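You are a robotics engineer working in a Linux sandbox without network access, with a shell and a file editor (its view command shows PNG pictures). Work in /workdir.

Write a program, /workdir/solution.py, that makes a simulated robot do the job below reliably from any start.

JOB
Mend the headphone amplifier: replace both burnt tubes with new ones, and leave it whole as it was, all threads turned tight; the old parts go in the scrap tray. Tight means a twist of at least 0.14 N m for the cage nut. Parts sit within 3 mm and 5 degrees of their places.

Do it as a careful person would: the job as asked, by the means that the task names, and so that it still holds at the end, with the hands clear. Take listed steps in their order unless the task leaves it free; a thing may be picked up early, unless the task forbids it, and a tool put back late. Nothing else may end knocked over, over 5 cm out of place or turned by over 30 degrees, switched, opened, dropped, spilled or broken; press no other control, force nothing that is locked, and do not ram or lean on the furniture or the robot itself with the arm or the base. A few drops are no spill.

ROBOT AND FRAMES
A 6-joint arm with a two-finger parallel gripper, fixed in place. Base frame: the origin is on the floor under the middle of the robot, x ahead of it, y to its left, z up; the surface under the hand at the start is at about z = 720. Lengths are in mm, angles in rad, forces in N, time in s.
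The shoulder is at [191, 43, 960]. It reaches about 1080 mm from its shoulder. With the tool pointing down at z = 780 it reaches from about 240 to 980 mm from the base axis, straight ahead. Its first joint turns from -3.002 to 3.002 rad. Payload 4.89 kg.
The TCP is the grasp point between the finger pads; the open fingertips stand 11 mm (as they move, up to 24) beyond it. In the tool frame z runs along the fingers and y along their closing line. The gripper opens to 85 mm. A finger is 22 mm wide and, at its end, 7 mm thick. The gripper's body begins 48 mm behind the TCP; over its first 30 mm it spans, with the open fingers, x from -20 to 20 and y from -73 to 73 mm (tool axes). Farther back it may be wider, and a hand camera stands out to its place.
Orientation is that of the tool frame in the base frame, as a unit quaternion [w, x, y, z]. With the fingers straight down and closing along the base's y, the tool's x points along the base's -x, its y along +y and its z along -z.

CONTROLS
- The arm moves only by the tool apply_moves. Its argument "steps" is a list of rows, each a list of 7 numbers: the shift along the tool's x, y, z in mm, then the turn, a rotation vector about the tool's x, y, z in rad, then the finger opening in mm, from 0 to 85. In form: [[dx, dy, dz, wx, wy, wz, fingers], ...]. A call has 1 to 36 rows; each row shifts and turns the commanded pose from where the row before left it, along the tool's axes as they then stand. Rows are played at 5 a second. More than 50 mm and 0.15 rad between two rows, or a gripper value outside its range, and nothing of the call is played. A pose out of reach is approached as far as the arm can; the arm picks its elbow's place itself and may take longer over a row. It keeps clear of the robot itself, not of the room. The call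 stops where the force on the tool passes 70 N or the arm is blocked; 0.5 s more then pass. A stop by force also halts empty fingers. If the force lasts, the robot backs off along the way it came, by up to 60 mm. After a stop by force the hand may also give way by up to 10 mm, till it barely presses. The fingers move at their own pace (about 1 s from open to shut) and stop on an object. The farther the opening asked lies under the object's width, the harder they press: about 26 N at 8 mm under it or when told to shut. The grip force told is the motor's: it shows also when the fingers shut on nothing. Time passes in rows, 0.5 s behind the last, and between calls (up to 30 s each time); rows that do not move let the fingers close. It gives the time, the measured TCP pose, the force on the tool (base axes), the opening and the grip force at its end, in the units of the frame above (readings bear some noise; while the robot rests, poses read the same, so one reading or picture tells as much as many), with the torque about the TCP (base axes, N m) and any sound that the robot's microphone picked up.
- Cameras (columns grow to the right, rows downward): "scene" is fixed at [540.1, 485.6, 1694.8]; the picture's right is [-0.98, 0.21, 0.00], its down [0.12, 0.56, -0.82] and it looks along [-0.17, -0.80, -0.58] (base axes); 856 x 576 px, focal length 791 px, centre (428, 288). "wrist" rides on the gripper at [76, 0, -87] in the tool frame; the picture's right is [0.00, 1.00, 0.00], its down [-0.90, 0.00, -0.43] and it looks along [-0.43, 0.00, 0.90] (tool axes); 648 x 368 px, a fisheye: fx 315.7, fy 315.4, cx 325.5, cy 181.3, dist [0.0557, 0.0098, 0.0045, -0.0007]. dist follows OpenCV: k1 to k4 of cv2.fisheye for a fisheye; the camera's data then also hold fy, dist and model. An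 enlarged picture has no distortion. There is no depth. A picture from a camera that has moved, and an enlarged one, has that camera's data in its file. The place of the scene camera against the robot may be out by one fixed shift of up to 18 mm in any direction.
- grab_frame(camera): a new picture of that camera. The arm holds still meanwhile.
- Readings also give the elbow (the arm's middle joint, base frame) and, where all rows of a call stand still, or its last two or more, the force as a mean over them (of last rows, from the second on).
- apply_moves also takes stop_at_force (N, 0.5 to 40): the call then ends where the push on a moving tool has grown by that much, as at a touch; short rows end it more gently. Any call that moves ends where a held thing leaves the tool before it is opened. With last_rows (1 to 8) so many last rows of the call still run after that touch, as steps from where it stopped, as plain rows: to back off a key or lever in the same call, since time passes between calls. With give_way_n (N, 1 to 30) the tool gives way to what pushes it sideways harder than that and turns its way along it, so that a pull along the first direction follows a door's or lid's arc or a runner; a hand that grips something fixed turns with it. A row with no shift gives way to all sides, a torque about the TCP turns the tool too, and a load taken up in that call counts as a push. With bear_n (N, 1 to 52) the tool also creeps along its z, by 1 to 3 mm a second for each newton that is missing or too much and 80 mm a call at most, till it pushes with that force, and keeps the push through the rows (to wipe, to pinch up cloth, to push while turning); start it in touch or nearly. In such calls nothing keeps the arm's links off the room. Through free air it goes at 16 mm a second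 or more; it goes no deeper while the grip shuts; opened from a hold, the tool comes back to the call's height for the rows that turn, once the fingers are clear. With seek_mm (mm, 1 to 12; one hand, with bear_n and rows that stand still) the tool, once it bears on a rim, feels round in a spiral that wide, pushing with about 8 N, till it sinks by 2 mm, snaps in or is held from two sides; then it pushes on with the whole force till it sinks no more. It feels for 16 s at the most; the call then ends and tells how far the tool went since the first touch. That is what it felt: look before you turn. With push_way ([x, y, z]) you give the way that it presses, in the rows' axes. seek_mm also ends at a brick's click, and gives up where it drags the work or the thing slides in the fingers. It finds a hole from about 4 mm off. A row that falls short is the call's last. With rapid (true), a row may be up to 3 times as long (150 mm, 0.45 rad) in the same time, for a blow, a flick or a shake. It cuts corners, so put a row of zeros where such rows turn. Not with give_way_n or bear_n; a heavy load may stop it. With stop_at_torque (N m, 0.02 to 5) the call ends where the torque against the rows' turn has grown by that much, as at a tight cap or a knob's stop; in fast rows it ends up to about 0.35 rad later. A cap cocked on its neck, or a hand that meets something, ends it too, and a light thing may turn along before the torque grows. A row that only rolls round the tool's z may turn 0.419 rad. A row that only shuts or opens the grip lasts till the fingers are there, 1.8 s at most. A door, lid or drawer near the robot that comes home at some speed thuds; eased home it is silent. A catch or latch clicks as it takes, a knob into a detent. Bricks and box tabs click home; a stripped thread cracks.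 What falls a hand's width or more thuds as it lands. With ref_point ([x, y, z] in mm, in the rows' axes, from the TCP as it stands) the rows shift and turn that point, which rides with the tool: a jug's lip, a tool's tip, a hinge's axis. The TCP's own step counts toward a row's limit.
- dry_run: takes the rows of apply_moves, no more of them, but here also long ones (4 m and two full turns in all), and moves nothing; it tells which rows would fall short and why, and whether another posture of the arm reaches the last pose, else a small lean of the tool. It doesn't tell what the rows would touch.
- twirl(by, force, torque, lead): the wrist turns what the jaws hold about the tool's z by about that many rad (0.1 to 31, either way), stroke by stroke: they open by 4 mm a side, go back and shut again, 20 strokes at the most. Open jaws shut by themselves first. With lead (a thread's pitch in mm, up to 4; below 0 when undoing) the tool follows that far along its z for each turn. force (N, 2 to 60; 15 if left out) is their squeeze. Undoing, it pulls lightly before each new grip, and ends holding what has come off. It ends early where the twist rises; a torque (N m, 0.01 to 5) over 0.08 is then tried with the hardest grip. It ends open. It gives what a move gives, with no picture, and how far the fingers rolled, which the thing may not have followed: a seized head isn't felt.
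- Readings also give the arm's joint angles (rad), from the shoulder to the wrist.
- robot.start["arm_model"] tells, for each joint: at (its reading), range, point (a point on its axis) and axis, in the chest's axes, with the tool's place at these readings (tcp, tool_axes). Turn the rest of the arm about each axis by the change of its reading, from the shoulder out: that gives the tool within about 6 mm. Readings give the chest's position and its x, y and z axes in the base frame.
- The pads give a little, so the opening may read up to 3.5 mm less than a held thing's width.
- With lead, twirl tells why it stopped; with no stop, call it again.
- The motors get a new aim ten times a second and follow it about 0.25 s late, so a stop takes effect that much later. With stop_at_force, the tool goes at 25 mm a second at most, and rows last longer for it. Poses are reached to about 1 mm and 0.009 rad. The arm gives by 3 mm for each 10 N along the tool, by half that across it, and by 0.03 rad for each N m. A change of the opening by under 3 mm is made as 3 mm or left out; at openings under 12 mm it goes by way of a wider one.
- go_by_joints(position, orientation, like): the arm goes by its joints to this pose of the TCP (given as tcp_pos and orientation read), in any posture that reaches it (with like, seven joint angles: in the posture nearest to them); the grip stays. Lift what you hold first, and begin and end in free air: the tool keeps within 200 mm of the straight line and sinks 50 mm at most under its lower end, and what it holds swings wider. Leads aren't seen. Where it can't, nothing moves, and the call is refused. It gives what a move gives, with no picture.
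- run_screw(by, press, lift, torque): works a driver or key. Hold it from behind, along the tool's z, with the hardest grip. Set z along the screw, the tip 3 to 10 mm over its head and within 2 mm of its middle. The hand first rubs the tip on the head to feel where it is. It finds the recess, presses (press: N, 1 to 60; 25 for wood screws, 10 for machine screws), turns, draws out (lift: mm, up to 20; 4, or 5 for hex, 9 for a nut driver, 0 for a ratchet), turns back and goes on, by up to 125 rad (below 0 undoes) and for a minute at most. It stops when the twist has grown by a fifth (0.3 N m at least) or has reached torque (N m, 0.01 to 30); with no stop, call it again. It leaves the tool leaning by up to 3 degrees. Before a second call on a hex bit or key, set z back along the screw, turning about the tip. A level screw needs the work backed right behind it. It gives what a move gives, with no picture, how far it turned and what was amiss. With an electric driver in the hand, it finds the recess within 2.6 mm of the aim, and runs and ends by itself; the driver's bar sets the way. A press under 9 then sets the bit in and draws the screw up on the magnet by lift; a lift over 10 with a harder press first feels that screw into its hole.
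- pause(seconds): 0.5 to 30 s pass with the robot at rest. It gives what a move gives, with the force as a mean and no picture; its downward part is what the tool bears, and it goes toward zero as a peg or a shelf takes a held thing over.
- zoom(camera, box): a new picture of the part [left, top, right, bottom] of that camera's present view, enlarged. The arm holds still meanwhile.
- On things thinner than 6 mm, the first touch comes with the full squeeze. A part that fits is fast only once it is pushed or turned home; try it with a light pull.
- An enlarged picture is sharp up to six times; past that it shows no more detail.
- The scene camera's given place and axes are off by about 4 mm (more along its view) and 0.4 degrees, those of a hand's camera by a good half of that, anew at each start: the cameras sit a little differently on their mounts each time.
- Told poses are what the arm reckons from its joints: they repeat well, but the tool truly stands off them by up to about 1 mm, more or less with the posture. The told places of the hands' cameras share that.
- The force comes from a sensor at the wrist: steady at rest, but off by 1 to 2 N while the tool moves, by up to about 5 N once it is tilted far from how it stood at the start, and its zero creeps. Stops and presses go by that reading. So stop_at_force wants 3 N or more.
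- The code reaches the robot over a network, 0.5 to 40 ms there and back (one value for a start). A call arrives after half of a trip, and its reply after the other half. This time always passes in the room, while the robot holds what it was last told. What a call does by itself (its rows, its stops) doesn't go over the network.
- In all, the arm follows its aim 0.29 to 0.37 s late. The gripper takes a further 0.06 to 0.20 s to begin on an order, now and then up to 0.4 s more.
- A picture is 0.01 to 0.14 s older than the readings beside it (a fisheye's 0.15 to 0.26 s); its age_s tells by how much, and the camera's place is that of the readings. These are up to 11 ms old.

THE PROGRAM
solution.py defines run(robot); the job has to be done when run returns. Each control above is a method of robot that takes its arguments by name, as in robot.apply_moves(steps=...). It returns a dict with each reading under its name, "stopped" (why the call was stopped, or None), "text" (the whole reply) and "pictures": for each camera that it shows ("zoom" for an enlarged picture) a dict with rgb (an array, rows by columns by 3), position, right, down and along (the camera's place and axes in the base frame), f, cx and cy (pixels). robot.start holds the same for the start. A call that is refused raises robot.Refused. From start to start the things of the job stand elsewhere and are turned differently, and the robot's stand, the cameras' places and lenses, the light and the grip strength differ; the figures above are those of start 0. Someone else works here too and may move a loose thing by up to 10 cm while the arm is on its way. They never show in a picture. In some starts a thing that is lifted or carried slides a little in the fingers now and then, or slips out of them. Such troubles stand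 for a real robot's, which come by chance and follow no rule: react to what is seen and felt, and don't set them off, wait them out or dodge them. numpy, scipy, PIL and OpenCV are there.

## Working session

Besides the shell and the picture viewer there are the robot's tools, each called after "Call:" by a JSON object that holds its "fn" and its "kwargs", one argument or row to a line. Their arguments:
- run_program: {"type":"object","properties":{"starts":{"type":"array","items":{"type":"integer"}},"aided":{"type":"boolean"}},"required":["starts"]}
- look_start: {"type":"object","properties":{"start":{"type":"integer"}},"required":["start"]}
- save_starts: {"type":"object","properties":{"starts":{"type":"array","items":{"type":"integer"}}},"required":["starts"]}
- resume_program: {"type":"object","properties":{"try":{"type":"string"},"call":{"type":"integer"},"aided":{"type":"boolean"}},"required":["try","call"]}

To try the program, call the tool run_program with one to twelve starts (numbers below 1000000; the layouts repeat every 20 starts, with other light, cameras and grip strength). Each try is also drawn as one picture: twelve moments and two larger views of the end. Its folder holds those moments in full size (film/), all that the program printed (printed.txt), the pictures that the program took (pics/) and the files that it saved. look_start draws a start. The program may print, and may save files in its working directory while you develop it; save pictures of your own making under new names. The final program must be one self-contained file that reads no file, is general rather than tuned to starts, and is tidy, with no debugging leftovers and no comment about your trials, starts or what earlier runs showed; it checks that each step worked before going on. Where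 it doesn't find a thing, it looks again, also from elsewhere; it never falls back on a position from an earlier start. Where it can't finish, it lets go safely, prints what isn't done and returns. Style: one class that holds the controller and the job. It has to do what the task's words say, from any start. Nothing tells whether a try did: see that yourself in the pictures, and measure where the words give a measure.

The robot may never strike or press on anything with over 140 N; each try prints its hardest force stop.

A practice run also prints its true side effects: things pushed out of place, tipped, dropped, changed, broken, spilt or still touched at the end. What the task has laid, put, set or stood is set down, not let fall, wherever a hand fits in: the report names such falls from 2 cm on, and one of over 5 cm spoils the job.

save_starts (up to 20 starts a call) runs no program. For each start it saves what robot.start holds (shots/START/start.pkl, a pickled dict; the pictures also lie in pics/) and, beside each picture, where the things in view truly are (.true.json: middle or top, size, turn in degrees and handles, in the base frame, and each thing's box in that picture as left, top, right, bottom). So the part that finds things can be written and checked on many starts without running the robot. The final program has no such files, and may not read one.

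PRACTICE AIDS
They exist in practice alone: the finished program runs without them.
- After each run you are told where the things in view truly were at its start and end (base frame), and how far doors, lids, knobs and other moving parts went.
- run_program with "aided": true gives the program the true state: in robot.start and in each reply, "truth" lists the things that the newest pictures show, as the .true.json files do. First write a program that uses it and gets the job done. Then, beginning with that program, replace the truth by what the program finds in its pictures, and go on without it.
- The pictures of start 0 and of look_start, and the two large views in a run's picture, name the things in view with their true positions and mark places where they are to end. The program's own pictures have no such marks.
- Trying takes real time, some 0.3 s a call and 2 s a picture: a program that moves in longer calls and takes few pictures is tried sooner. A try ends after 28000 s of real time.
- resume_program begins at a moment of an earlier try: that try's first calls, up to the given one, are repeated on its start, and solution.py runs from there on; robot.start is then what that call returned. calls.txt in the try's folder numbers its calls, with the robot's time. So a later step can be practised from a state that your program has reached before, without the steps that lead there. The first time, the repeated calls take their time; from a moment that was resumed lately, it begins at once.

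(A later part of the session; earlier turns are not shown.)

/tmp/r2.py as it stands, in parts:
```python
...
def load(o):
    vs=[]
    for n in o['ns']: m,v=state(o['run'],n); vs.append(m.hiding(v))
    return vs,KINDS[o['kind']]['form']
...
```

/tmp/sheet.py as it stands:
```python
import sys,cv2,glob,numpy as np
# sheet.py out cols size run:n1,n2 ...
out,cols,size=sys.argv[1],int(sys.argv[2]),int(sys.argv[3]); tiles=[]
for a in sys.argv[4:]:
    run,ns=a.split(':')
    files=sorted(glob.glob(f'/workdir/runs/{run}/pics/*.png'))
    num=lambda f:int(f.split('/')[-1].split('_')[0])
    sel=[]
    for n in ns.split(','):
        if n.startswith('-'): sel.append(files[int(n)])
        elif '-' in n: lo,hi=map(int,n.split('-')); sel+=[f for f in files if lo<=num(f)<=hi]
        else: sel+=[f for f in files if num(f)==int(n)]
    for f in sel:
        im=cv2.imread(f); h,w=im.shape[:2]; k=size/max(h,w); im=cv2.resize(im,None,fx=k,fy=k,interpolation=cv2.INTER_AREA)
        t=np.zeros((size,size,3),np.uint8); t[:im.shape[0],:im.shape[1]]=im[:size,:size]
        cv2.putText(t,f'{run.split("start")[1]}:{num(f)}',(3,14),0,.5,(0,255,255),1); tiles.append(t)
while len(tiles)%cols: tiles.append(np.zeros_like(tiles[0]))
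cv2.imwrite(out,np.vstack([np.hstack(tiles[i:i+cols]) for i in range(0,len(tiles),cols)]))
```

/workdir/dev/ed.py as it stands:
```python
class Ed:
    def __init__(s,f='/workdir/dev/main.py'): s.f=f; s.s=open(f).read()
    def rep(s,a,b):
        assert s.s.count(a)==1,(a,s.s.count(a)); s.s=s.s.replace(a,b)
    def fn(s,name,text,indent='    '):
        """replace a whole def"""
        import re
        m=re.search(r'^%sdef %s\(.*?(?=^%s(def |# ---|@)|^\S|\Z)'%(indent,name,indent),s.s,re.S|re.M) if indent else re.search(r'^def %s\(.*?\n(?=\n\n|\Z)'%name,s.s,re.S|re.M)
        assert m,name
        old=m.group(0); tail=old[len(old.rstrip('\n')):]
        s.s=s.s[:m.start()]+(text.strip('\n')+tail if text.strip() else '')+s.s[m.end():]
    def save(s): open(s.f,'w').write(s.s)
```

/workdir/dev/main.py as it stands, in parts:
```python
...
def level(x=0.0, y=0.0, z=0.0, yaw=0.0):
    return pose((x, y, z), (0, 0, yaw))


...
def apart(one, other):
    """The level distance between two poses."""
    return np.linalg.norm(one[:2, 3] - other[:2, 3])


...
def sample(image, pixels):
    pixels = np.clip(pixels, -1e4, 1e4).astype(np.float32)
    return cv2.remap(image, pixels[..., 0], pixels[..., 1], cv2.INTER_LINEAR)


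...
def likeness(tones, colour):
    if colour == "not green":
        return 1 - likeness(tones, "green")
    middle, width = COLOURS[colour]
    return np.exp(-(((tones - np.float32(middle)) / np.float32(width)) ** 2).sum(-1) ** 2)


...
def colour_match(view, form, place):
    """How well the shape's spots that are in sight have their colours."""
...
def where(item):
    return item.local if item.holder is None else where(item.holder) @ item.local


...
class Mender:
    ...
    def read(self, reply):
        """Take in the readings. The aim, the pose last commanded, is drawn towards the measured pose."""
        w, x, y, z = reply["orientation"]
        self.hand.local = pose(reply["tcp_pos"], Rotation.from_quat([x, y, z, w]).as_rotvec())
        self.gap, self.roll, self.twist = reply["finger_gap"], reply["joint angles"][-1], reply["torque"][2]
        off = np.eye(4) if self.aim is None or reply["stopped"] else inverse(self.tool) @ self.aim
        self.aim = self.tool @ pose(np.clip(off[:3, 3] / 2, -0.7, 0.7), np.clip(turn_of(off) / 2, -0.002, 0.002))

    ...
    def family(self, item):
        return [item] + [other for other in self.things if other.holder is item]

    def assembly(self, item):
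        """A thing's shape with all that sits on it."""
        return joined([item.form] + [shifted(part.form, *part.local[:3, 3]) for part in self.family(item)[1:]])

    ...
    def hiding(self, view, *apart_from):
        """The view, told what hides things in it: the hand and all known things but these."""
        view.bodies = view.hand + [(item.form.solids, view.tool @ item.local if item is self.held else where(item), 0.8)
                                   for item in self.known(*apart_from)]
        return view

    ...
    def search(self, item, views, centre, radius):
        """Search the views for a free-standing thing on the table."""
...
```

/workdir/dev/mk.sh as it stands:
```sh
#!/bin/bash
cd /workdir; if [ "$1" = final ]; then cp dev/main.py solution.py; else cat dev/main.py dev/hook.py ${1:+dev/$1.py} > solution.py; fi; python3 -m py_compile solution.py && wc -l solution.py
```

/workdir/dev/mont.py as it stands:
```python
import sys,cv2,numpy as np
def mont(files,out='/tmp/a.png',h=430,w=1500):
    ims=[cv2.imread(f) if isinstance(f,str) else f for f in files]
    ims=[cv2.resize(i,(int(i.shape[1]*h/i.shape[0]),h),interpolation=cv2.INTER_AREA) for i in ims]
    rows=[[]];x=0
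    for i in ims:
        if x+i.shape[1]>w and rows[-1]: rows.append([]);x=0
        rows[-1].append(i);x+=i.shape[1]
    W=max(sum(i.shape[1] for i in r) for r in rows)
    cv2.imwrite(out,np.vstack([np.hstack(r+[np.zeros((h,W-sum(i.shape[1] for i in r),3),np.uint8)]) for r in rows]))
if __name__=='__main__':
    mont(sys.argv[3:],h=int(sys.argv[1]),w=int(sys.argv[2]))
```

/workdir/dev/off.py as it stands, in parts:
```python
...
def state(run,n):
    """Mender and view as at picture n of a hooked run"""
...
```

View /tmp/v3.png

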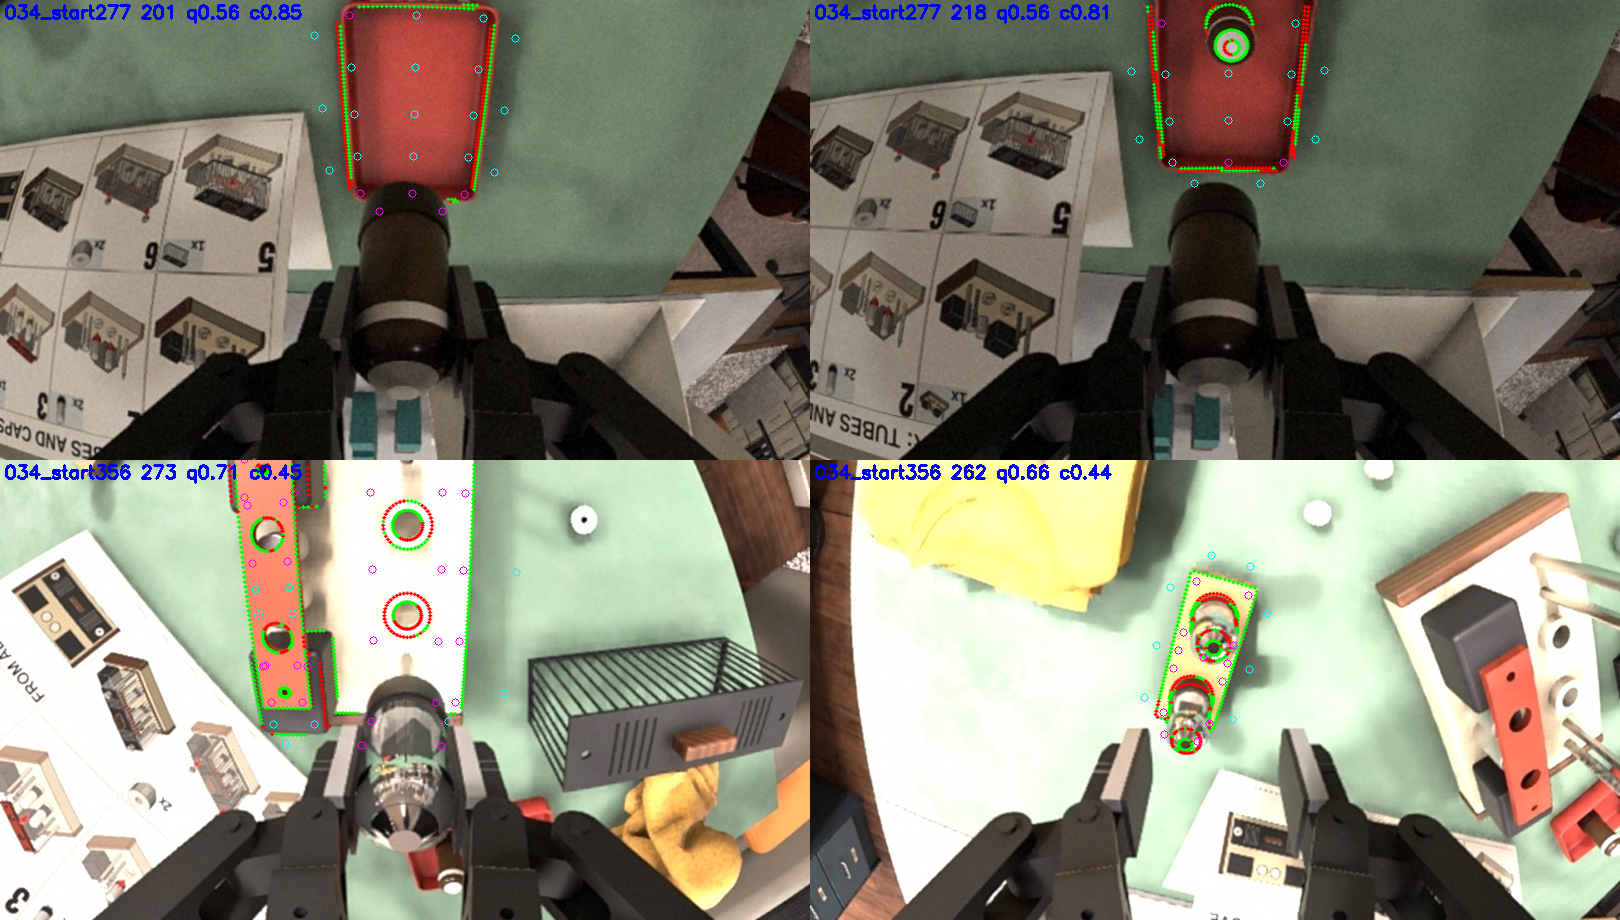

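```bash
cd /workdir; cp dev/main.py dev/main_034.py; python3 - <<'E'
import sys; sys.path.insert(0,'dev')
from ed import Ed
e=Ed()
e.rep('''                           tone=tone @ np.float32([[1, 0, 0], [-1, -1, 1], [0, 1, 0]]),
''','''                           tone=tone @ np.float32([[1, 0, 0], [-1, -1, 1], [0, 1, 0]]), peak=rgb.max(2),
''')
e.rep('''    """How well the shape's spots that are in sight have their colours."""''','''    """How well the shape's spots that are in sight, and not overexposed, have their colours."""''')
e.rep('''[(form.solids, place, -2.0)] + view.bodies)
    if seen.sum() < 4:''','''[(form.solids, place, -2.0)] + view.bodies)
    seen &= sample(view.peak, pixels[None])[0] < 250
    if seen.sum() < 4:''')
e.save()
E
cat > /tmp/t60.py <<'E'
import sys,re; sys.path.insert(0,'/workdir/dev')
from off import *
for run in ('034_start356','034_start351','034_start208','034_start296','034_start73'):
    L=open(f'/workdir/runs/{run}/log.txt').read().split('\n'); out=[]
    for i,l in enumerate(L[:-2]):
        m_=re.search(r'> confirm ([a-z ]*?) +\(',l)
        if not m_: continue
        g=re.search(r'fit v(\d+) .* q([\d.]+) \((\S+) (\S+) (\S+) y(\S+) .*col ([\d.]+)',L[i+1]); n=int(g.group(1)); m,v=state(run,n)
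        P=level(*map(float,g.groups()[2:5]),np.radians(float(g.group(6))))
        c=[t for t in m.things if t.name==m_.group(1)]; it=min(c,key=lambda t:1e9 if t.local is None else apart(where(t),P))
        m.hiding(v,*m.family(it)); new=colour_match(v,m.assembly(it),P); q=float(g.group(2)); old=float(g.group(7)); ok=q>.45 and new+max(q-.6,0)>.6
        if abs(new-old)>.12 or not ok or 'False' in L[i+2]: out.append('%d %s q%.2f %.2f>%.2f %s/%s'%(n,it.name[:8],q,old,new,L[i+2].split()[-1][0],str(ok)[0]))
    print(run,' | '.join(out))
E
python3 /tmp/t60.py
```

```text
Traceback (most recent call last):
  File "/tmp/t60.py", line 8, in <module>
    g=re.search(r'fit v(\d+) .* q([\d.]+) \((\S+) (\S+) (\S+) y(\S+) .*col ([\d.]+)',L[i+1]); n=int(g.group(1)); m,v=state(run,n)
                                                                                                                     ~~~~~^^^^^^^
  File "/workdir/dev/off.py", line 21, in state
    m.inland=CELL*cv2.distanceTransform(cv2.fillConvexPoly(np.zeros(CELLS,np.uint8),cv2.convexHull(np.argwhere(m.free)[:,::-1].astype(np.int32)),1),cv2.DIST_L2,3)
                                        ~~~~~~~~~~~~~~~~~~^^^^^^^^^^^^^^^^^^^^^^^^^^^^^^^^^^^^^^^^^^^^^^^^^^^^^^^^^^^^^^^^^^^^^^^^^^^^^^^^^^^^^^^^^
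cv2.error: OpenCV(4.12.0) /io/opencv/modules/imgproc/src/drawing.cpp:2404: error: (-215:Assertion failed) points.checkVector(2, CV_32S) >= 0 in function 'fillConvexPoly'
```

```bash
cd /workdir; sed -i 's/^    m.inland=CELL\*cv2/    if m.free.any(): m.inland=CELL*cv2/' dev/off.py; python3 /tmp/t60.py
```

```text
034_start356 3 amplifie q0.68 0.66>0.52 T/F | 224 amplifie q0.62 0.61>0.80 T/T | 232 amplifie q0.71 0.58>0.72 T/T | 247 amplifie q0.77 0.55>0.87 T/T | 262 tube sta q0.67 0.45>0.77 F/T | 264 tube sta q0.66 0.69>0.82 T/T | 273 amplifie q0.72 0.45>0.67 F/T | 275 amplifie q0.79 0.63>0.85 T/T | 287 tube sta q0.75 0.53>0.99 T/T | 295 amplifie q0.85 0.67>0.84 T/T | 306 amplifie q0.64 0.50>0.68 F/T | 308 amplifie q0.75 0.58>0.86 T/T | 355 amplifie q0.81 0.84>0.97 T/T
034_start351 210 amplifie q0.66 0.53>0.56 F/T | 267 amplifie q0.59 0.54>0.57 F/F
034_start208 139 amplifie q0.74 0.77>0.60 T/T | 227 amplifie q0.69 0.83>0.69 T/T | 239 tube sta q0.64 0.70>0.98 T/T | 313 amplifie q0.81 0.70>0.55 T/T
034_start296 17 amplifie q0.79 0.61>0.74 T/T | 312 cap q0.82 0.69>1.00 T/T | 334 cage q0.38 0.49>0.49 F/F | 336 cage q0.29 0.58>0.58 F/F
034_start73 308 cap q0.79 0.80>1.00 T/T
```

```bash
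cd /workdir; cp dev/main_034.py dev/main.py; python3 - <<'E'
import sys; sys.path.insert(0,'dev')
from ed import Ed
e=Ed()
e.rep('''                           tone=tone @ np.float32([[1, 0, 0], [-1, -1, 1], [0, 1, 0]]),
''','''                           tone=tone @ np.float32([[1, 0, 0], [-1, -1, 1], [0, 1, 0]]), peak=rgb.max(2),
''')
e.rep('''    """How well the shape's spots that are in sight have their colours."""''','''    """How well the shape's spots that are in sight have their colours. Any but a dark one may be overexposed."""''')
e.rep('''    tones = sample(view.tone, pixels[None])[0]
    return float(np.mean([likeness(tones[i], form.spots[i][3]) for i in np.flatnonzero(seen)]))
''','''    tones, glare = sample(view.tone, pixels[None])[0], sample(view.peak, pixels[None])[0] > 250
    return float(np.mean([max(likeness(tones[i], form.spots[i][3]), glare[i] and form.spots[i][3] != "dark")
                          for i in np.flatnonzero(seen)]))
''')
e.save()
E
python3 /tmp/t60.py; cp dev/main.py dev/main_035.py; dev/mk.sh final; awk 'length>120' solution.py | wc -l; diff dev/main_025.py solution.py
```

```text
034_start356 17 amplifie q0.71 0.61>0.75 T/T | 184 amplifie q0.82 0.63>0.84 T/T | 200 amplifie q0.79 0.74>0.88 T/T | 216 amplifie q0.82 0.49>0.79 T/T | 224 amplifie q0.62 0.61>0.90 T/T | 232 amplifie q0.71 0.58>0.93 T/T | 247 amplifie q0.77 0.55>0.96 T/T | 262 tube sta q0.67 0.45>0.89 F/T | 264 tube sta q0.66 0.69>0.89 T/T | 273 amplifie q0.72 0.45>0.92 F/T | 275 amplifie q0.79 0.63>0.94 T/T | 287 tube sta q0.75 0.53>1.00 T/T | 295 amplifie q0.85 0.67>0.96 T/T | 306 amplifie q0.64 0.50>0.83 F/T | 308 amplifie q0.75 0.58>0.94 T/T | 335 amplifie q0.85 0.54>0.83 T/T | 355 amplifie q0.81 0.84>0.98 T/T
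034_start351 210 amplifie q0.66 0.53>0.84 F/T | 267 amplifie q0.59 0.54>0.75 F/T
034_start208 239 tube sta q0.64 0.70>0.99 T/T
034_start296 17 amplifie q0.79 0.61>0.81 T/T | 312 cap q0.82 0.69>1.00 T/T | 334 cage q0.38 0.49>0.49 F/F | 336 cage q0.29 0.58>0.58 F/F
034_start73 308 cap q0.79 0.80>1.00 T/T
1573 solution.py
0
358,360c358,360
<     red, green, blue = rgb.T
<     top = (green > 1.08 * red) & (green > blue) & (green > 45)
<     return np.median(rgb[top], 0) if top.sum() > 500 else None
---
>     tint = np.log((rgb[:, ::2] + 8) / (rgb[:, 1:2] + 8))
>     top = (np.abs(tint + 0.15).max(1) < 0.3) & (tint.sum(1) < -0.15) & (rgb[:, 1] > 45)
>     return np.median(rgb[top], 0) if top.mean() > 0.05 else None
374c374
<                            tone=tone @ np.float32([[1, 0, 0], [-1, -1, 1], [0, 1, 0]]),
---
>                            tone=tone @ np.float32([[1, 0, 0], [-1, -1, 1], [0, 1, 0]]), peak=rgb.max(2),
435c435
<     """How well the shape's spots that are in sight have their colours."""
---
>     """How well the shape's spots that are in sight have their colours. Any but a dark one may be overexposed."""
441,442c441,443
<     tones = sample(view.tone, pixels[None])[0]
<     return float(np.mean([likeness(tones[i], form.spots[i][3]) for i in np.flatnonzero(seen)]))
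---
>     tones, glare = sample(view.tone, pixels[None])[0], sample(view.peak, pixels[None])[0] > 250
>     return float(np.mean([max(likeness(tones[i], form.spots[i][3]), glare[i] and form.spots[i][3] != "dark")
>                           for i in np.flatnonzero(seen)]))
965,967c966,969
<     def survey(self):
<         """Find amplifier, stand and tray from high above, and map the free table top."""
<         x, y = self.tool[:2, 3] - BASE
---
>     def survey(self, radius):
>         """Find amplifier, stand and tray from high above and about so far out, and map the free table top."""
>         self.amplifier.local = self.tray.local = self.stand.local = self.green = None
>         x, y = self.robot.start["tcp_pos"][:2] - BASE
971c973
<             self.go(outlook(bearing + turn, 560, 1230))
---
>             self.go(outlook(bearing + turn, radius - 40, 1230))
980c982
<             self.go(outlook(np.arctan2(y, x) + side * turn, 640, 1230))
---
>             self.go(outlook(np.arctan2(y, x) + side * turn, radius + 40, 1230))
1546a1549
>         radii = iter((600, 490, 680))
1548c1551
<             self.persist(self.survey, 2)
---
>             self.persist(lambda: self.survey(next(radii)), 3)
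```

Call:
{"fn": "run_program", "kwargs": {
  "starts": [400,401,402,403,404,405,406,407,408,409,410,411]
}}

```text
start 400: the program ran to its end; ended at 893 s after 466 calls; force stops 0; side effects: none; picture: runs/035_start400/film.png
truly, at the start (base frame, mm): headphone amplifier middle [279.0, -534.0, 802.0], turned -152.0 degrees; tube retainer middle [263.0, -504.0, 848.0], turned -152.0 degrees; tube cage middle [263.0, -504.0, 833.0], turned -152.0 degrees; new tube middle [167.0, -887.0, 770.0], turned -133.0 degrees; new tube middle [214.0, -932.0, 770.0], turned -133.0 degrees; cage nut middle [350.0, -457.0, 885.0], turned -152.0 degrees; cage nut middle [175.0, -550.0, 885.0], turned -152.0 degrees; burnt tube middle [291.0, -489.0, 807.0], turned -152.0 degrees; burnt tube middle [234.0, -519.0, 807.0], turned -152.0 degrees; scrap tray top [647.0, -540.0, 724.0], turned -126.0 degrees; tour t-shirt middle [589.0, -288.0, 757.0], its own corners (two of the hem, then the upper outer ends) [[522.0, -341.0, 722.0], [574.0, -264.0, 722.0], [672.0, -348.0, 721.0], [495.0, -276.0, 721.0]], the middle of its top edge [699.0, -274.0, 727.0], 17% lying open
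truly, at the end (base frame, mm): headphone amplifier middle [279.0, -533.0, 802.0], turned -152.0 degrees; tube retainer middle [263.0, -503.0, 848.0], turned -152.0 degrees; tube cage middle [263.0, -504.0, 833.0], turned -152.0 degrees; new tube middle [291.0, -488.0, 807.0], turned -62.0 degrees; new tube middle [235.0, -518.0, 807.0], turned 148.0 degrees; cage nut middle [350.0, -457.0, 885.0], turned 122.0 degrees; cage nut middle [175.0, -549.0, 885.0], turned 153.0 degrees; burnt tube middle [619.0, -520.0, 764.0], turned -126.0 degrees; burnt tube middle [676.0, -561.0, 764.0], turned -66.0 degrees; scrap tray top [647.0, -540.0, 724.0], turned -126.0 degrees
Done. The cage nuts took 0.26 and 0.32 N m.

start 401: the program ran to its end; ended at 862 s after 469 calls; force stops 0; side effects: none; picture: runs/035_start401/film.png
truly, at the start (base frame, mm): headphone amplifier middle [393.0, 425.0, 802.0], turned -37.0 degrees; tube retainer middle [373.0, 398.0, 848.0], turned -37.0 degrees; tube cage middle [373.0, 398.0, 833.0], turned -37.0 degrees; new tube middle [622.0, 384.0, 770.0], turned -41.0 degrees; new tube middle [665.0, 434.0, 770.0], turned -41.0 degrees; cage nut middle [294.0, 458.0, 885.0], turned -37.0 degrees; cage nut middle [452.0, 338.0, 885.0], turned -37.0 degrees; burnt tube middle [347.0, 418.0, 807.0], turned -37.0 degrees; burnt tube middle [398.0, 379.0, 807.0], turned -37.0 degrees; scrap tray top [294.0, 865.0, 724.0], turned -20.0 degrees
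truly, at the end (base frame, mm): headphone amplifier middle [393.0, 425.0, 802.0], turned -37.0 degrees; tube retainer middle [373.0, 398.0, 848.0], turned -37.0 degrees; tube cage middle [373.0, 398.0, 833.0], turned -37.0 degrees; new tube middle [347.0, 417.0, 807.0], turned -82.0 degrees; new tube middle [398.0, 379.0, 807.0], turned -98.0 degrees; cage nut middle [294.0, 458.0, 885.0], turned 103.0 degrees; cage nut middle [451.0, 338.0, 885.0], turned 129.0 degrees; burnt tube middle [284.0, 831.0, 764.0], turned -80.0 degrees; burnt tube middle [289.0, 900.0, 764.0], turned 70.0 degrees; scrap tray top [294.0, 865.0, 724.0], turned -20.0 degrees; tube stand middle [644.0, 408.0, 730.0], turned -41.0 degrees; folded tour t-shirt middle [687.0, 205.0, 772.0], turned -45.0 degrees; folded tour t-shirt middle [683.0, 203.0, 751.0], turned -44.0 degrees; folded tour t-shirt middle [688.0, 199.0, 730.0], turned -46.0 degrees
Done. The cage nuts took 0.26 and 0.26 N m.

start 402: the program ran to its end; ended at 879 s after 475 calls; force stops 0; side effects: none; picture: runs/035_start402/film.png
truly, at the start (base frame, mm): headphone amplifier middle [655.0, 544.0, 802.0], turned -73.0 degrees; tube retainer middle [622.0, 535.0, 848.0], turned -73.0 degrees; tube cage middle [622.0, 535.0, 833.0], turned -73.0 degrees; new tube middle [836.0, 389.0, 770.0], turned -44.0 degrees; new tube middle [882.0, 436.0, 770.0], turned -44.0 degrees; cage nut middle [594.0, 629.0, 885.0], turned -73.0 degrees; cage nut middle [651.0, 440.0, 885.0], turned -73.0 degrees; burnt tube middle [613.0, 565.0, 807.0], turned -73.0 degrees; burnt tube middle [631.0, 504.0, 807.0], turned -73.0 degrees; scrap tray top [455.0, 840.0, 724.0], turned -44.0 degrees
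truly, at the end (base frame, mm): headphone amplifier middle [655.0, 544.0, 802.0], turned -73.0 degrees; tube retainer middle [623.0, 535.0, 848.0], turned -73.0 degrees; tube cage middle [622.0, 534.0, 833.0], turned -73.0 degrees; new tube middle [632.0, 504.0, 807.0], turned -103.0 degrees; new tube middle [613.0, 565.0, 807.0], turned -13.0 degrees; cage nut middle [593.0, 629.0, 885.0], turned 142.0 degrees; cage nut middle [651.0, 440.0, 885.0], turned -142.0 degrees; burnt tube middle [432.0, 814.0, 764.0], turned -43.0 degrees; burnt tube middle [494.0, 854.0, 764.0], turned 16.0 degrees; scrap tray top [455.0, 840.0, 724.0], turned -44.0 degrees; tube stand middle [859.0, 412.0, 730.0], turned -44.0 degrees; amplifier leaflet middle [850.0, 724.0, 853.0], turned -49.0 degrees; folded tour t-shirt middle [899.0, 205.0, 772.0], turned -45.0 degrees
Trying again: the cap is not where it should be.
Done. The cage nuts took 0.19 and 0.24 N m.

start 403: the program ran to its end; ended at 870 s after 465 calls; force stops 0; side effects: none; picture: runs/035_start403/film.png
truly, at the start (base frame, mm): headphone amplifier middle [315.0, -528.0, 802.0], turned -129.0 degrees; tube cage middle [289.0, -507.0, 833.0], turned -129.0 degrees; new tube middle [102.0, -548.0, 770.0], turned 162.0 degrees; new tube middle [81.0, -611.0, 770.0], turned 162.0 degrees; cage nut middle [351.0, -430.0, 885.0], turned -129.0 degrees; cage nut middle [227.0, -584.0, 885.0], turned -129.0 degrees; burnt tube middle [309.0, -482.0, 807.0], turned -129.0 degrees; burnt tube middle [269.0, -532.0, 807.0], turned -129.0 degrees; scrap tray top [597.0, -574.0, 724.0], turned -159.0 degrees
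truly, at the end (base frame, mm): headphone amplifier middle [315.0, -528.0, 802.0], turned -129.0 degrees; tube cage middle [289.0, -507.0, 833.0], turned -129.0 degrees; new tube middle [269.0, -532.0, 807.0], turned -173.0 degrees; new tube middle [309.0, -482.0, 807.0], turned 157.0 degrees; cage nut middle [351.0, -430.0, 885.0], turned -137.0 degrees; cage nut middle [227.0, -584.0, 885.0], turned 159.0 degrees; burnt tube middle [584.0, -540.0, 764.0], turned -99.0 degrees; burnt tube middle [610.0, -606.0, 764.0], turned -99.0 degrees; scrap tray top [597.0, -574.0, 724.0], turned -159.0 degrees; amplifier leaflet middle [295.0, -804.0, 853.0], turned -179.0 degrees; tube stand middle [92.0, -580.0, 730.0], turned 162.0 degrees; folded tour t-shirt middle [-91.0, -481.0, 772.0], turned -180.0 degrees
Done. The cage nuts took 0.24 and 0.23 N m.

start 404: the program ran to its end; ended at 855 s after 458 calls; force stops 0; side effects: none; picture: runs/035_start404/film.png
truly, at the start (base frame, mm): headphone amplifier middle [334.0, 454.0, 802.0], turned -49.0 degrees; tube retainer middle [309.0, 431.0, 848.0], turned -49.0 degrees; tube cage middle [309.0, 431.0, 833.0], turned -49.0 degrees; new tube middle [732.0, 290.0, 770.0], turned -29.0 degrees; new tube middle [764.0, 348.0, 770.0], turned -29.0 degrees; cage nut middle [243.0, 506.0, 885.0], turned -49.0 degrees; cage nut middle [374.0, 357.0, 885.0], turned -49.0 degrees; burnt tube middle [287.0, 455.0, 807.0], turned -49.0 degrees; burnt tube middle [330.0, 407.0, 807.0], turned -49.0 degrees; scrap tray top [346.0, 737.0, 724.0], turned -25.0 degrees
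truly, at the end (base frame, mm): headphone amplifier middle [334.0, 454.0, 802.0], turned -49.0 degrees; tube retainer middle [308.0, 431.0, 848.0], turned -49.0 degrees; tube cage middle [309.0, 432.0, 833.0], turned -49.0 degrees; new tube middle [287.0, 455.0, 807.0], turned 41.0 degrees; new tube middle [329.0, 407.0, 807.0], turned -109.0 degrees; cage nut middle [243.0, 506.0, 885.0], turned -147.0 degrees; cage nut middle [373.0, 357.0, 885.0], turned -180.0 degrees; burnt tube middle [332.0, 704.0, 764.0], turned -25.0 degrees; burnt tube middle [364.0, 770.0, 764.0], turned -85.0 degrees; scrap tray top [346.0, 737.0, 724.0], turned -25.0 degrees
Done. The cage nuts took 0.30 and 0.33 N m.

start 405: the program ran to its end; ended at 861 s after 461 calls; force stops 0; side effects: none; picture: runs/035_start405/film.png
truly, at the start (base frame, mm): headphone amplifier middle [500.0, -543.0, 802.0], turned -100.0 degrees; tube retainer middle [467.0, -537.0, 848.0], turned -100.0 degrees; tube cage middle [467.0, -537.0, 833.0], turned -100.0 degrees; new tube middle [341.0, -781.0, 770.0], turned -131.0 degrees; new tube middle [390.0, -824.0, 770.0], turned -131.0 degrees; retainer cap middle [480.0, -468.0, 860.0], turned -100.0 degrees; cage nut middle [485.0, -440.0, 885.0], turned -100.0 degrees; cage nut middle [449.0, -635.0, 885.0], turned -100.0 degrees; burnt tube middle [473.0, -506.0, 807.0], turned -100.0 degrees; burnt tube middle [461.0, -569.0, 807.0], turned -100.0 degrees; scrap tray top [779.0, -380.0, 724.0], turned -137.0 degrees
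truly, at the end (base frame, mm): headphone amplifier middle [500.0, -543.0, 802.0], turned -100.0 degrees; tube retainer middle [466.0, -537.0, 848.0], turned -100.0 degrees; tube cage middle [466.0, -538.0, 833.0], turned -101.0 degrees; new tube middle [472.0, -506.0, 807.0], turned 170.0 degrees; new tube middle [461.0, -569.0, 807.0], turned -131.0 degrees; retainer cap middle [479.0, -468.0, 860.0], turned -128.0 degrees; cage nut middle [484.0, -440.0, 885.0], turned 83.0 degrees; cage nut middle [449.0, -635.0, 885.0], turned 171.0 degrees; burnt tube middle [803.0, -407.0, 764.0], turned -77.0 degrees; burnt tube middle [755.0, -356.0, 764.0], turned -77.0 degrees; scrap tray top [779.0, -380.0, 724.0], turned -137.0 degrees; tube stand middle [365.0, -803.0, 730.0], turned -131.0 degrees; amplifier leaflet middle [701.0, -772.0, 853.0], turned -137.0 degrees
Done. The cage nuts took 0.28 and 0.27 N m.

start 406: the program ran to its end; ended at 875 s after 457 calls; force stops 0; side effects: none; picture: runs/035_start406/film.png
truly, at the start (base frame, mm): headphone amplifier middle [613.0, 39.0, 802.0], turned -125.0 degrees; tube retainer middle [585.0, 59.0, 848.0], turned -125.0 degrees; tube cage middle [585.0, 59.0, 833.0], turned -125.0 degrees; new tube middle [761.0, -257.0, 770.0], turned -96.0 degrees; new tube middle [826.0, -264.0, 770.0], turned -96.0 degrees; cage nut middle [641.0, 140.0, 885.0], turned -125.0 degrees; cage nut middle [528.0, -23.0, 885.0], turned -125.0 degrees; burnt tube middle [603.0, 85.0, 807.0], turned -125.0 degrees; burnt tube middle [566.0, 32.0, 807.0], turned -125.0 degrees; scrap tray top [825.0, 329.0, 724.0], turned -66.0 degrees; folded tour t-shirt middle [681.0, -441.0, 772.0], turned -90.0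 degrees; folded tour t-shirt middle [677.0, -439.0, 751.0], turned -89.0 degrees; folded tour t-shirt middle [677.0, -445.0, 730.0], turned -91.0 degrees
truly, at the end (base frame, mm): headphone amplifier middle [613.0, 39.0, 802.0], turned -125.0 degrees; tube retainer middle [585.0, 58.0, 848.0], turned -125.0 degrees; tube cage middle [584.0, 58.0, 833.0], turned -125.0 degrees; new tube middle [566.0, 32.0, 807.0], turned -64.0 degrees; new tube middle [603.0, 85.0, 807.0], turned -45.0 degrees; cage nut middle [641.0, 140.0, 885.0], turned -73.0 degrees; cage nut middle [528.0, -23.0, 885.0], turned 177.0 degrees; burnt tube middle [857.0, 342.0, 764.0], turned -96.0 degrees; burnt tube middle [792.0, 314.0, 764.0], turned -126.0 degrees; scrap tray top [825.0, 329.0, 724.0], turned -66.0 degrees
Done. The cage nuts took 0.28 and 0.28 N m.

start 407: the program ran to its end; ended at 860 s after 456 calls; force stops 0; side effects: none; picture: runs/035_start407/film.png
truly, at the start (base frame, mm): headphone amplifier middle [578.0, 222.0, 802.0], turned -91.0 degrees; tube retainer middle [544.0, 223.0, 848.0], turned -91.0 degrees; tube cage middle [544.0, 223.0, 833.0], turned -91.0 degrees; new tube middle [765.0, 115.0, 770.0], turned -48.0 degrees; new tube middle [814.0, 159.0, 770.0], turned -48.0 degrees; retainer cap middle [543.0, 153.0, 860.0], turned -91.0 degrees; cage nut middle [545.0, 322.0, 885.0], turned -91.0 degrees; cage nut middle [542.0, 124.0, 885.0], turned -91.0 degrees; burnt tube middle [544.0, 255.0, 807.0], turned -91.0 degrees; burnt tube middle [543.0, 191.0, 807.0], turned -91.0 degrees; scrap tray top [376.0, 572.0, 724.0], turned -67.0 degrees; folded tour t-shirt middle [829.0, -78.0, 772.0], turned -45.0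 degrees; folded tour t-shirt middle [825.0, -80.0, 751.0], turned -44.0 degrees; folded tour t-shirt middle [829.0, -84.0, 730.0], turned -46.0 degrees
truly, at the end (base frame, mm): headphone amplifier middle [578.0, 222.0, 802.0], turned -91.0 degrees; tube retainer middle [543.0, 223.0, 848.0], turned -91.0 degrees; tube cage middle [544.0, 223.0, 833.0], turned -91.0 degrees; new tube middle [544.0, 255.0, 807.0], turned -1.0 degrees; new tube middle [543.0, 191.0, 807.0], turned -16.0 degrees; retainer cap middle [543.0, 153.0, 860.0], turned -74.0 degrees; cage nut middle [545.0, 322.0, 885.0], turned -7.0 degrees; cage nut middle [542.0, 124.0, 885.0], turned -161.0 degrees; burnt tube middle [409.0, 584.0, 764.0], turned -67.0 degrees; burnt tube middle [346.0, 558.0, 764.0], turned -7.0 degrees; scrap tray top [376.0, 572.0, 724.0], turned -67.0 degrees; tube stand middle [790.0, 137.0, 730.0], turned -48.0 degrees; amplifier leaflet middle [736.0, 444.0, 853.0], turned -44.0 degrees; folded tour t-shirt middle [829.0, -78.0, 772.0], turned -45.0 degrees
Done. The cage nuts took 0.23 and 0.32 N m.

start 408: the program ran to its end; ended at 847 s after 467 calls; force stops 0; side effects: none; picture: runs/035_start408/film.png
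truly, at the start (base frame, mm): headphone amplifier middle [646.0, -102.0, 802.0], turned -87.0 degrees; tube cage middle [612.0, -103.0, 833.0], turned -87.0 degrees; new tube middle [791.0, -301.0, 770.0], turned -86.0 degrees; new tube middle [857.0, -297.0, 770.0], turned -86.0 degrees; cage nut middle [607.0, -4.0, 885.0], turned -87.0 degrees; cage nut middle [617.0, -202.0, 885.0], turned -87.0 degrees; burnt tube middle [611.0, -71.0, 807.0], turned -87.0 degrees; burnt tube middle [614.0, -135.0, 807.0], turned -87.0 degrees; scrap tray top [887.0, 286.0, 724.0], turned -111.0 degrees
truly, at the end (base frame, mm): headphone amplifier middle [646.0, -102.0, 802.0], turned -87.0 degrees; tube cage middle [613.0, -104.0, 833.0], turned -87.0 degrees; new tube middle [610.0, -71.0, 807.0], turned -27.0 degrees; new tube middle [614.0, -135.0, 807.0], turned -27.0 degrees; cage nut middle [607.0, -4.0, 885.0], turned -83.0 degrees; cage nut middle [617.0, -202.0, 885.0], turned 105.0 degrees; burnt tube middle [852.0, 292.0, 764.0], turned -51.0 degrees; burnt tube middle [916.0, 256.0, 764.0], turned -16.0 degrees; scrap tray top [887.0, 286.0, 724.0], turned -111.0 degrees; tube stand middle [824.0, -299.0, 730.0], turned -86.0 degrees; folded tour t-shirt middle [731.0, -491.0, 772.0], turned -90.0 degrees; folded tour t-shirt middle [727.0, -489.0, 751.0], turned -89.0 degrees
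Done. The cage nuts took 0.24 and 0.27 N m.

start 409: the program ran to its end; ended at 889 s after 467 calls; force stops 0; side effects: none; picture: runs/035_start409/film.png
truly, at the start (base frame, mm): headphone amplifier middle [655.0, 285.0, 802.0], turned -27.0 degrees; tube retainer middle [640.0, 255.0, 848.0], turned -27.0 degrees; tube cage middle [640.0, 255.0, 833.0], turned -27.0 degrees; new tube middle [697.0, 38.0, 770.0], turned -92.0 degrees; new tube middle [763.0, 35.0, 770.0], turned -92.0 degrees; cage nut middle [552.0, 300.0, 885.0], turned -27.0 degrees; cage nut middle [728.0, 210.0, 885.0], turned -27.0 degrees; burnt tube middle [612.0, 269.0, 807.0], turned -27.0 degrees; burnt tube middle [669.0, 240.0, 807.0], turned -27.0 degrees; scrap tray top [788.0, 604.0, 724.0], turned -112.0 degrees
truly, at the end (base frame, mm): headphone amplifier middle [655.0, 285.0, 802.0], turned -27.0 degrees; tube retainer middle [640.0, 254.0, 848.0], turned -27.0 degrees; tube cage middle [640.0, 255.0, 833.0], turned -27.0 degrees; new tube middle [611.0, 269.0, 807.0], turned -72.0 degrees; new tube middle [668.0, 240.0, 807.0], turned -87.0 degrees; cage nut middle [552.0, 300.0, 885.0], turned 173.0 degrees; cage nut middle [728.0, 210.0, 885.0], turned 141.0 degrees; burnt tube middle [754.0, 615.0, 764.0], turned -142.0 degrees; burnt tube middle [825.0, 565.0, 764.0], turned -22.0 degrees; scrap tray top [788.0, 604.0, 724.0], turned -112.0 degrees; amplifier leaflet middle [933.0, 234.0, 853.0], turned -93.0 degrees; tube stand middle [730.0, 37.0, 730.0], turned -92.0 degrees
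Done. The cage nuts took 0.28 and 0.27 N m.

start 410: the program ran to its end; ended at 886 s after 468 calls; force stops 0; side effects: none; picture: runs/035_start410/film.png
truly, at the start (base frame, mm): headphone amplifier middle [508.0, 599.0, 802.0], turned -41.0 degrees; tube retainer middle [486.0, 573.0, 848.0], turned -41.0 degrees; tube cage middle [486.0, 573.0, 833.0], turned -41.0 degrees; new tube middle [712.0, 411.0, 770.0], turned -35.0 degrees; new tube middle [750.0, 465.0, 770.0], turned -35.0 degrees; cage nut middle [411.0, 638.0, 885.0], turned -41.0 degrees; cage nut middle [561.0, 508.0, 885.0], turned -41.0 degrees; burnt tube middle [461.0, 594.0, 807.0], turned -41.0 degrees; burnt tube middle [510.0, 552.0, 807.0], turned -41.0 degrees; scrap tray top [338.0, 896.0, 724.0], turned -54.0 degrees
truly, at the end (base frame, mm): headphone amplifier middle [508.0, 599.0, 802.0], turned -41.0 degrees; tube retainer middle [486.0, 573.0, 848.0], turned -41.0 degrees; tube cage middle [486.0, 573.0, 833.0], turned -41.0 degrees; new tube middle [461.0, 594.0, 807.0], turned 4.0 degrees; new tube middle [510.0, 552.0, 807.0], turned -26.0 degrees; cage nut middle [411.0, 638.0, 885.0], turned 160.0 degrees; cage nut middle [560.0, 508.0, 885.0], turned -128.0 degrees; burnt tube middle [312.0, 871.0, 764.0], turned -26.0 degrees; burnt tube middle [378.0, 903.0, 764.0], turned 41.0 degrees; scrap tray top [338.0, 896.0, 724.0], turned -54.0 degrees; tube stand middle [731.0, 438.0, 730.0], turned -35.0 degrees; amplifier leaflet middle [704.0, 778.0, 853.0], turned -42.0 degrees
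Done. The cage nuts took 0.25 and 0.30 N m.

start 411: the program ran to its end; ended at 928 s after 488 calls; force stops 0; side effects: none; picture: runs/035_start411/film.png
truly, at the start (base frame, mm): headphone amplifier middle [831.0, -93.0, 802.0], turned -126.0 degrees; tube retainer middle [803.0, -73.0, 848.0], turned -126.0 degrees; tube cage middle [803.0, -73.0, 833.0], turned -126.0 degrees; new tube middle [849.0, -299.0, 770.0], turned -86.0 degrees; new tube middle [915.0, -294.0, 770.0], turned -86.0 degrees; cage nut middle [861.0, 7.0, 885.0], turned -126.0 degrees; cage nut middle [745.0, -153.0, 885.0], turned -126.0 degrees; burnt tube middle [822.0, -47.0, 807.0], turned -126.0 degrees; burnt tube middle [784.0, -99.0, 807.0], turned -126.0 degrees; scrap tray top [919.0, 240.0, 724.0], turned -83.0 degrees
truly, at the end (base frame, mm): headphone amplifier middle [831.0, -93.0, 802.0], turned -126.0 degrees; tube cage middle [804.0, -73.0, 833.0], turned -126.0 degrees; cage nut middle [861.0, 7.0, 885.0], turned -166.0 degrees; cage nut middle [745.0, -153.0, 885.0], turned 179.0 degrees; burnt tube middle [884.0, 235.0, 764.0], turned -113.0 degrees; burnt tube middle [953.0, 245.0, 764.0], turned 7.0 degrees; scrap tray top [919.0, 240.0, 724.0], turned -83.0 degrees; tube stand middle [882.0, -296.0, 730.0], turned -86.0 degrees; amplifier leaflet middle [1107.0, -93.0, 853.0], turned -88.0 degrees; folded tour t-shirt middle [781.0, -491.0, 772.0], turned -90.0 degrees
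Trying again: the jaws did not shut on the cap.
Done. The cage nuts took 0.29 and 0.26 N m.
```

```bash
cd /workdir; ls runs/035_start411/pics | grep png | tr '\n' ' '; ls runs/035_start411/film; python3 - <<'E'
import glob,json
for f in sorted(glob.glob('/workdir/runs/035_start411/pics/*.json')):
    d=json.load(open(f)); n=int(f.split('/')[-1][:3])
    if 290<n<420: print(f.split('/')[-1][:-5],d['position'],end='; ')
E
```

```text
000_scene.png 000_wrist.png 003_wrist.png 006_wrist.png 009_wrist.png 011_wrist.png 014_wrist.png 016_wrist.png 019_zoom.png 021_zoom.png 024_zoom.png 026_wrist.png 028_zoom.png 089_wrist.png 096_zoom.png 098_wrist.png 101_zoom.png 153_wrist.png 160_zoom.png 162_wrist.png 164_zoom.png 173_wrist.png 180_zoom.png 182_wrist.png 184_zoom.png 193_wrist.png 200_zoom.png 202_wrist.png 204_zoom.png 211_wrist.png 217_zoom.png 220_wrist.png 222_zoom.png 229_wrist.png 236_zoom.png 238_wrist.png 240_zoom.png 249_wrist.png 256_wrist.png 259_zoom.png 267_wrist.png 275_wrist.png 277_zoom.png 286_wrist.png 288_zoom.png 294_zoom.png 296_wrist.png 299_zoom.png 305_wrist.png 307_zoom.png 314_zoom.png 316_wrist.png 318_zoom.png 324_wrist.png 326_zoom.png 331_zoom.png 334_wrist.png 336_zoom.png 344_wrist.png 346_wrist.png 348_wrist.png 351_wrist.png 353_zoom.png 355_zoom.png 357_zoom.png 359_zoom.png 361_wrist.png 363_zoom.png 372_wrist.png 374_zoom.png 382_zoom.png 384_wrist.png 386_zoom.png 393_wrist.png 395_zoom.png 401_zoom.png 403_wrist.png 405_zoom.png 411_wrist.png 412_zoom.png 419_zoom.png 425_zoom.png 427_wrist.png 429_zoom.png 437_wrist.png 439_zoom.png 482_zoom.png 484_wrist.png 486_zoom.png 495_wrist.png 497_zoom.png 539_zoom.png 00_0s.png
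01_46s.png
02_80s.png
03_107s.png
04_155s.png
05_216s.png
06_298s.png
07_420s.png
08_580s.png
09_678s.png
10_799s.png
11_928s.png
294_zoom [777.8, -106.4, 987.8]; 296_wrist [842.3, -340.3, 1004.1]; 299_zoom [843.3, -339.9, 936.8]; 305_wrist [816.2, -16.3, 1042.5]; 307_zoom [816.1, -16.0, 957.0]; 314_zoom [818.6, -8.3, 975.6]; 316_wrist [912.0, -57.1, 1014.5]; 318_zoom [911.8, -56.9, 966.0]; 324_wrist [847.2, -8.7, 1013.9]; 326_zoom [847.7, -8.9, 987.0]; 331_zoom [848.6, -9.8, 995.9]; 334_wrist [724.0, -271.3, 1012.9]; 336_zoom [724.2, -270.6, 875.3]; 344_wrist [792.3, -285.6, 1146.7]; 346_wrist [646.0, -173.5, 1146.9]; 348_wrist [525.0, -324.9, 1146.8]; 351_wrist [667.9, -444.6, 1146.4]; 353_zoom [608.9, -410.1, 1128.6]; 355_zoom [468.6, -290.0, 1026.5]; 357_zoom [593.5, -138.7, 1026.0]; 359_zoom [738.0, -253.8, 1026.4]; 361_wrist [677.5, -273.9, 1014.4]; 363_zoom [678.1, -273.5, 875.8]; 372_wrist [888.3, 45.8, 1017.1]; 374_zoom [888.8, 46.7, 1002.8]; 382_zoom [889.3, 47.4, 1011.3]; 384_wrist [685.7, -141.7, 1014.0]; 386_zoom [685.9, -142.0, 875.8]; 393_wrist [807.3, -66.9, 1015.9]; 395_zoom [806.4, -66.3, 1001.3]; 401_zoom [806.4, -65.6, 1011.4]; 403_wrist [717.5, 135.8, 1014.5]; 405_zoom [717.0, 136.1, 993.9]; 411_wrist [846.1, -8.9, 1125.6]; 412_zoom [846.1, -8.8, 1125.7]; 419_zoom [849.5, -9.7, 1025.8]; 
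```

View /workdir/runs/035_start411/film.png

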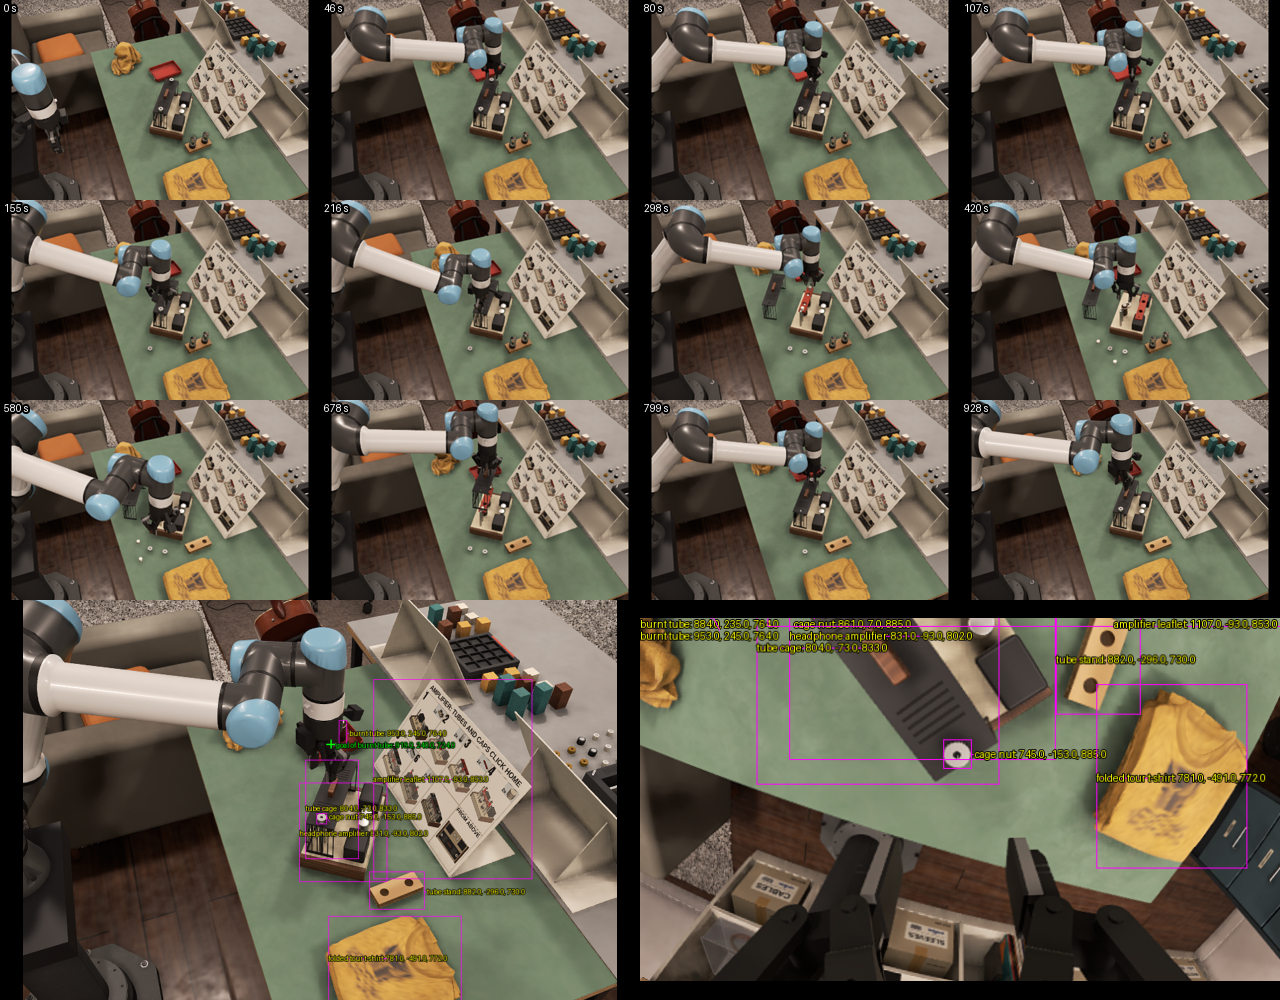

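```bash
cd /workdir; python3 /tmp/sheet.py /tmp/a.png 4 380 035_start411:294,314,331,336,344,355,363,382,401,425,482,539; python3 - <<'E'
import glob,json,cv2,numpy as np
# the last close-up before the cage goes back on, in every try
T=[]
for d in sorted(glob.glob('/workdir/runs/035_*')):
    fs=sorted(glob.glob(d+'/pics/*.png')); z=[f for f in fs if 'zoom' in f]
    w=[f for f in fs if 'wrist' in f]
    im=cv2.resize(cv2.imread(w[-8]),(540,307),interpolation=cv2.INTER_AREA); cv2.putText(im,d[-3:]+' '+w[-8].split('/')[-1][:3],(4,18),0,.6,(0,255,255),2); T.append(im)
cv2.imwrite('/tmp/b.png',np.vstack([np.hstack(T[i:i+3]) for i in range(0,12,3)]))
E
```

```text
(no output)
```

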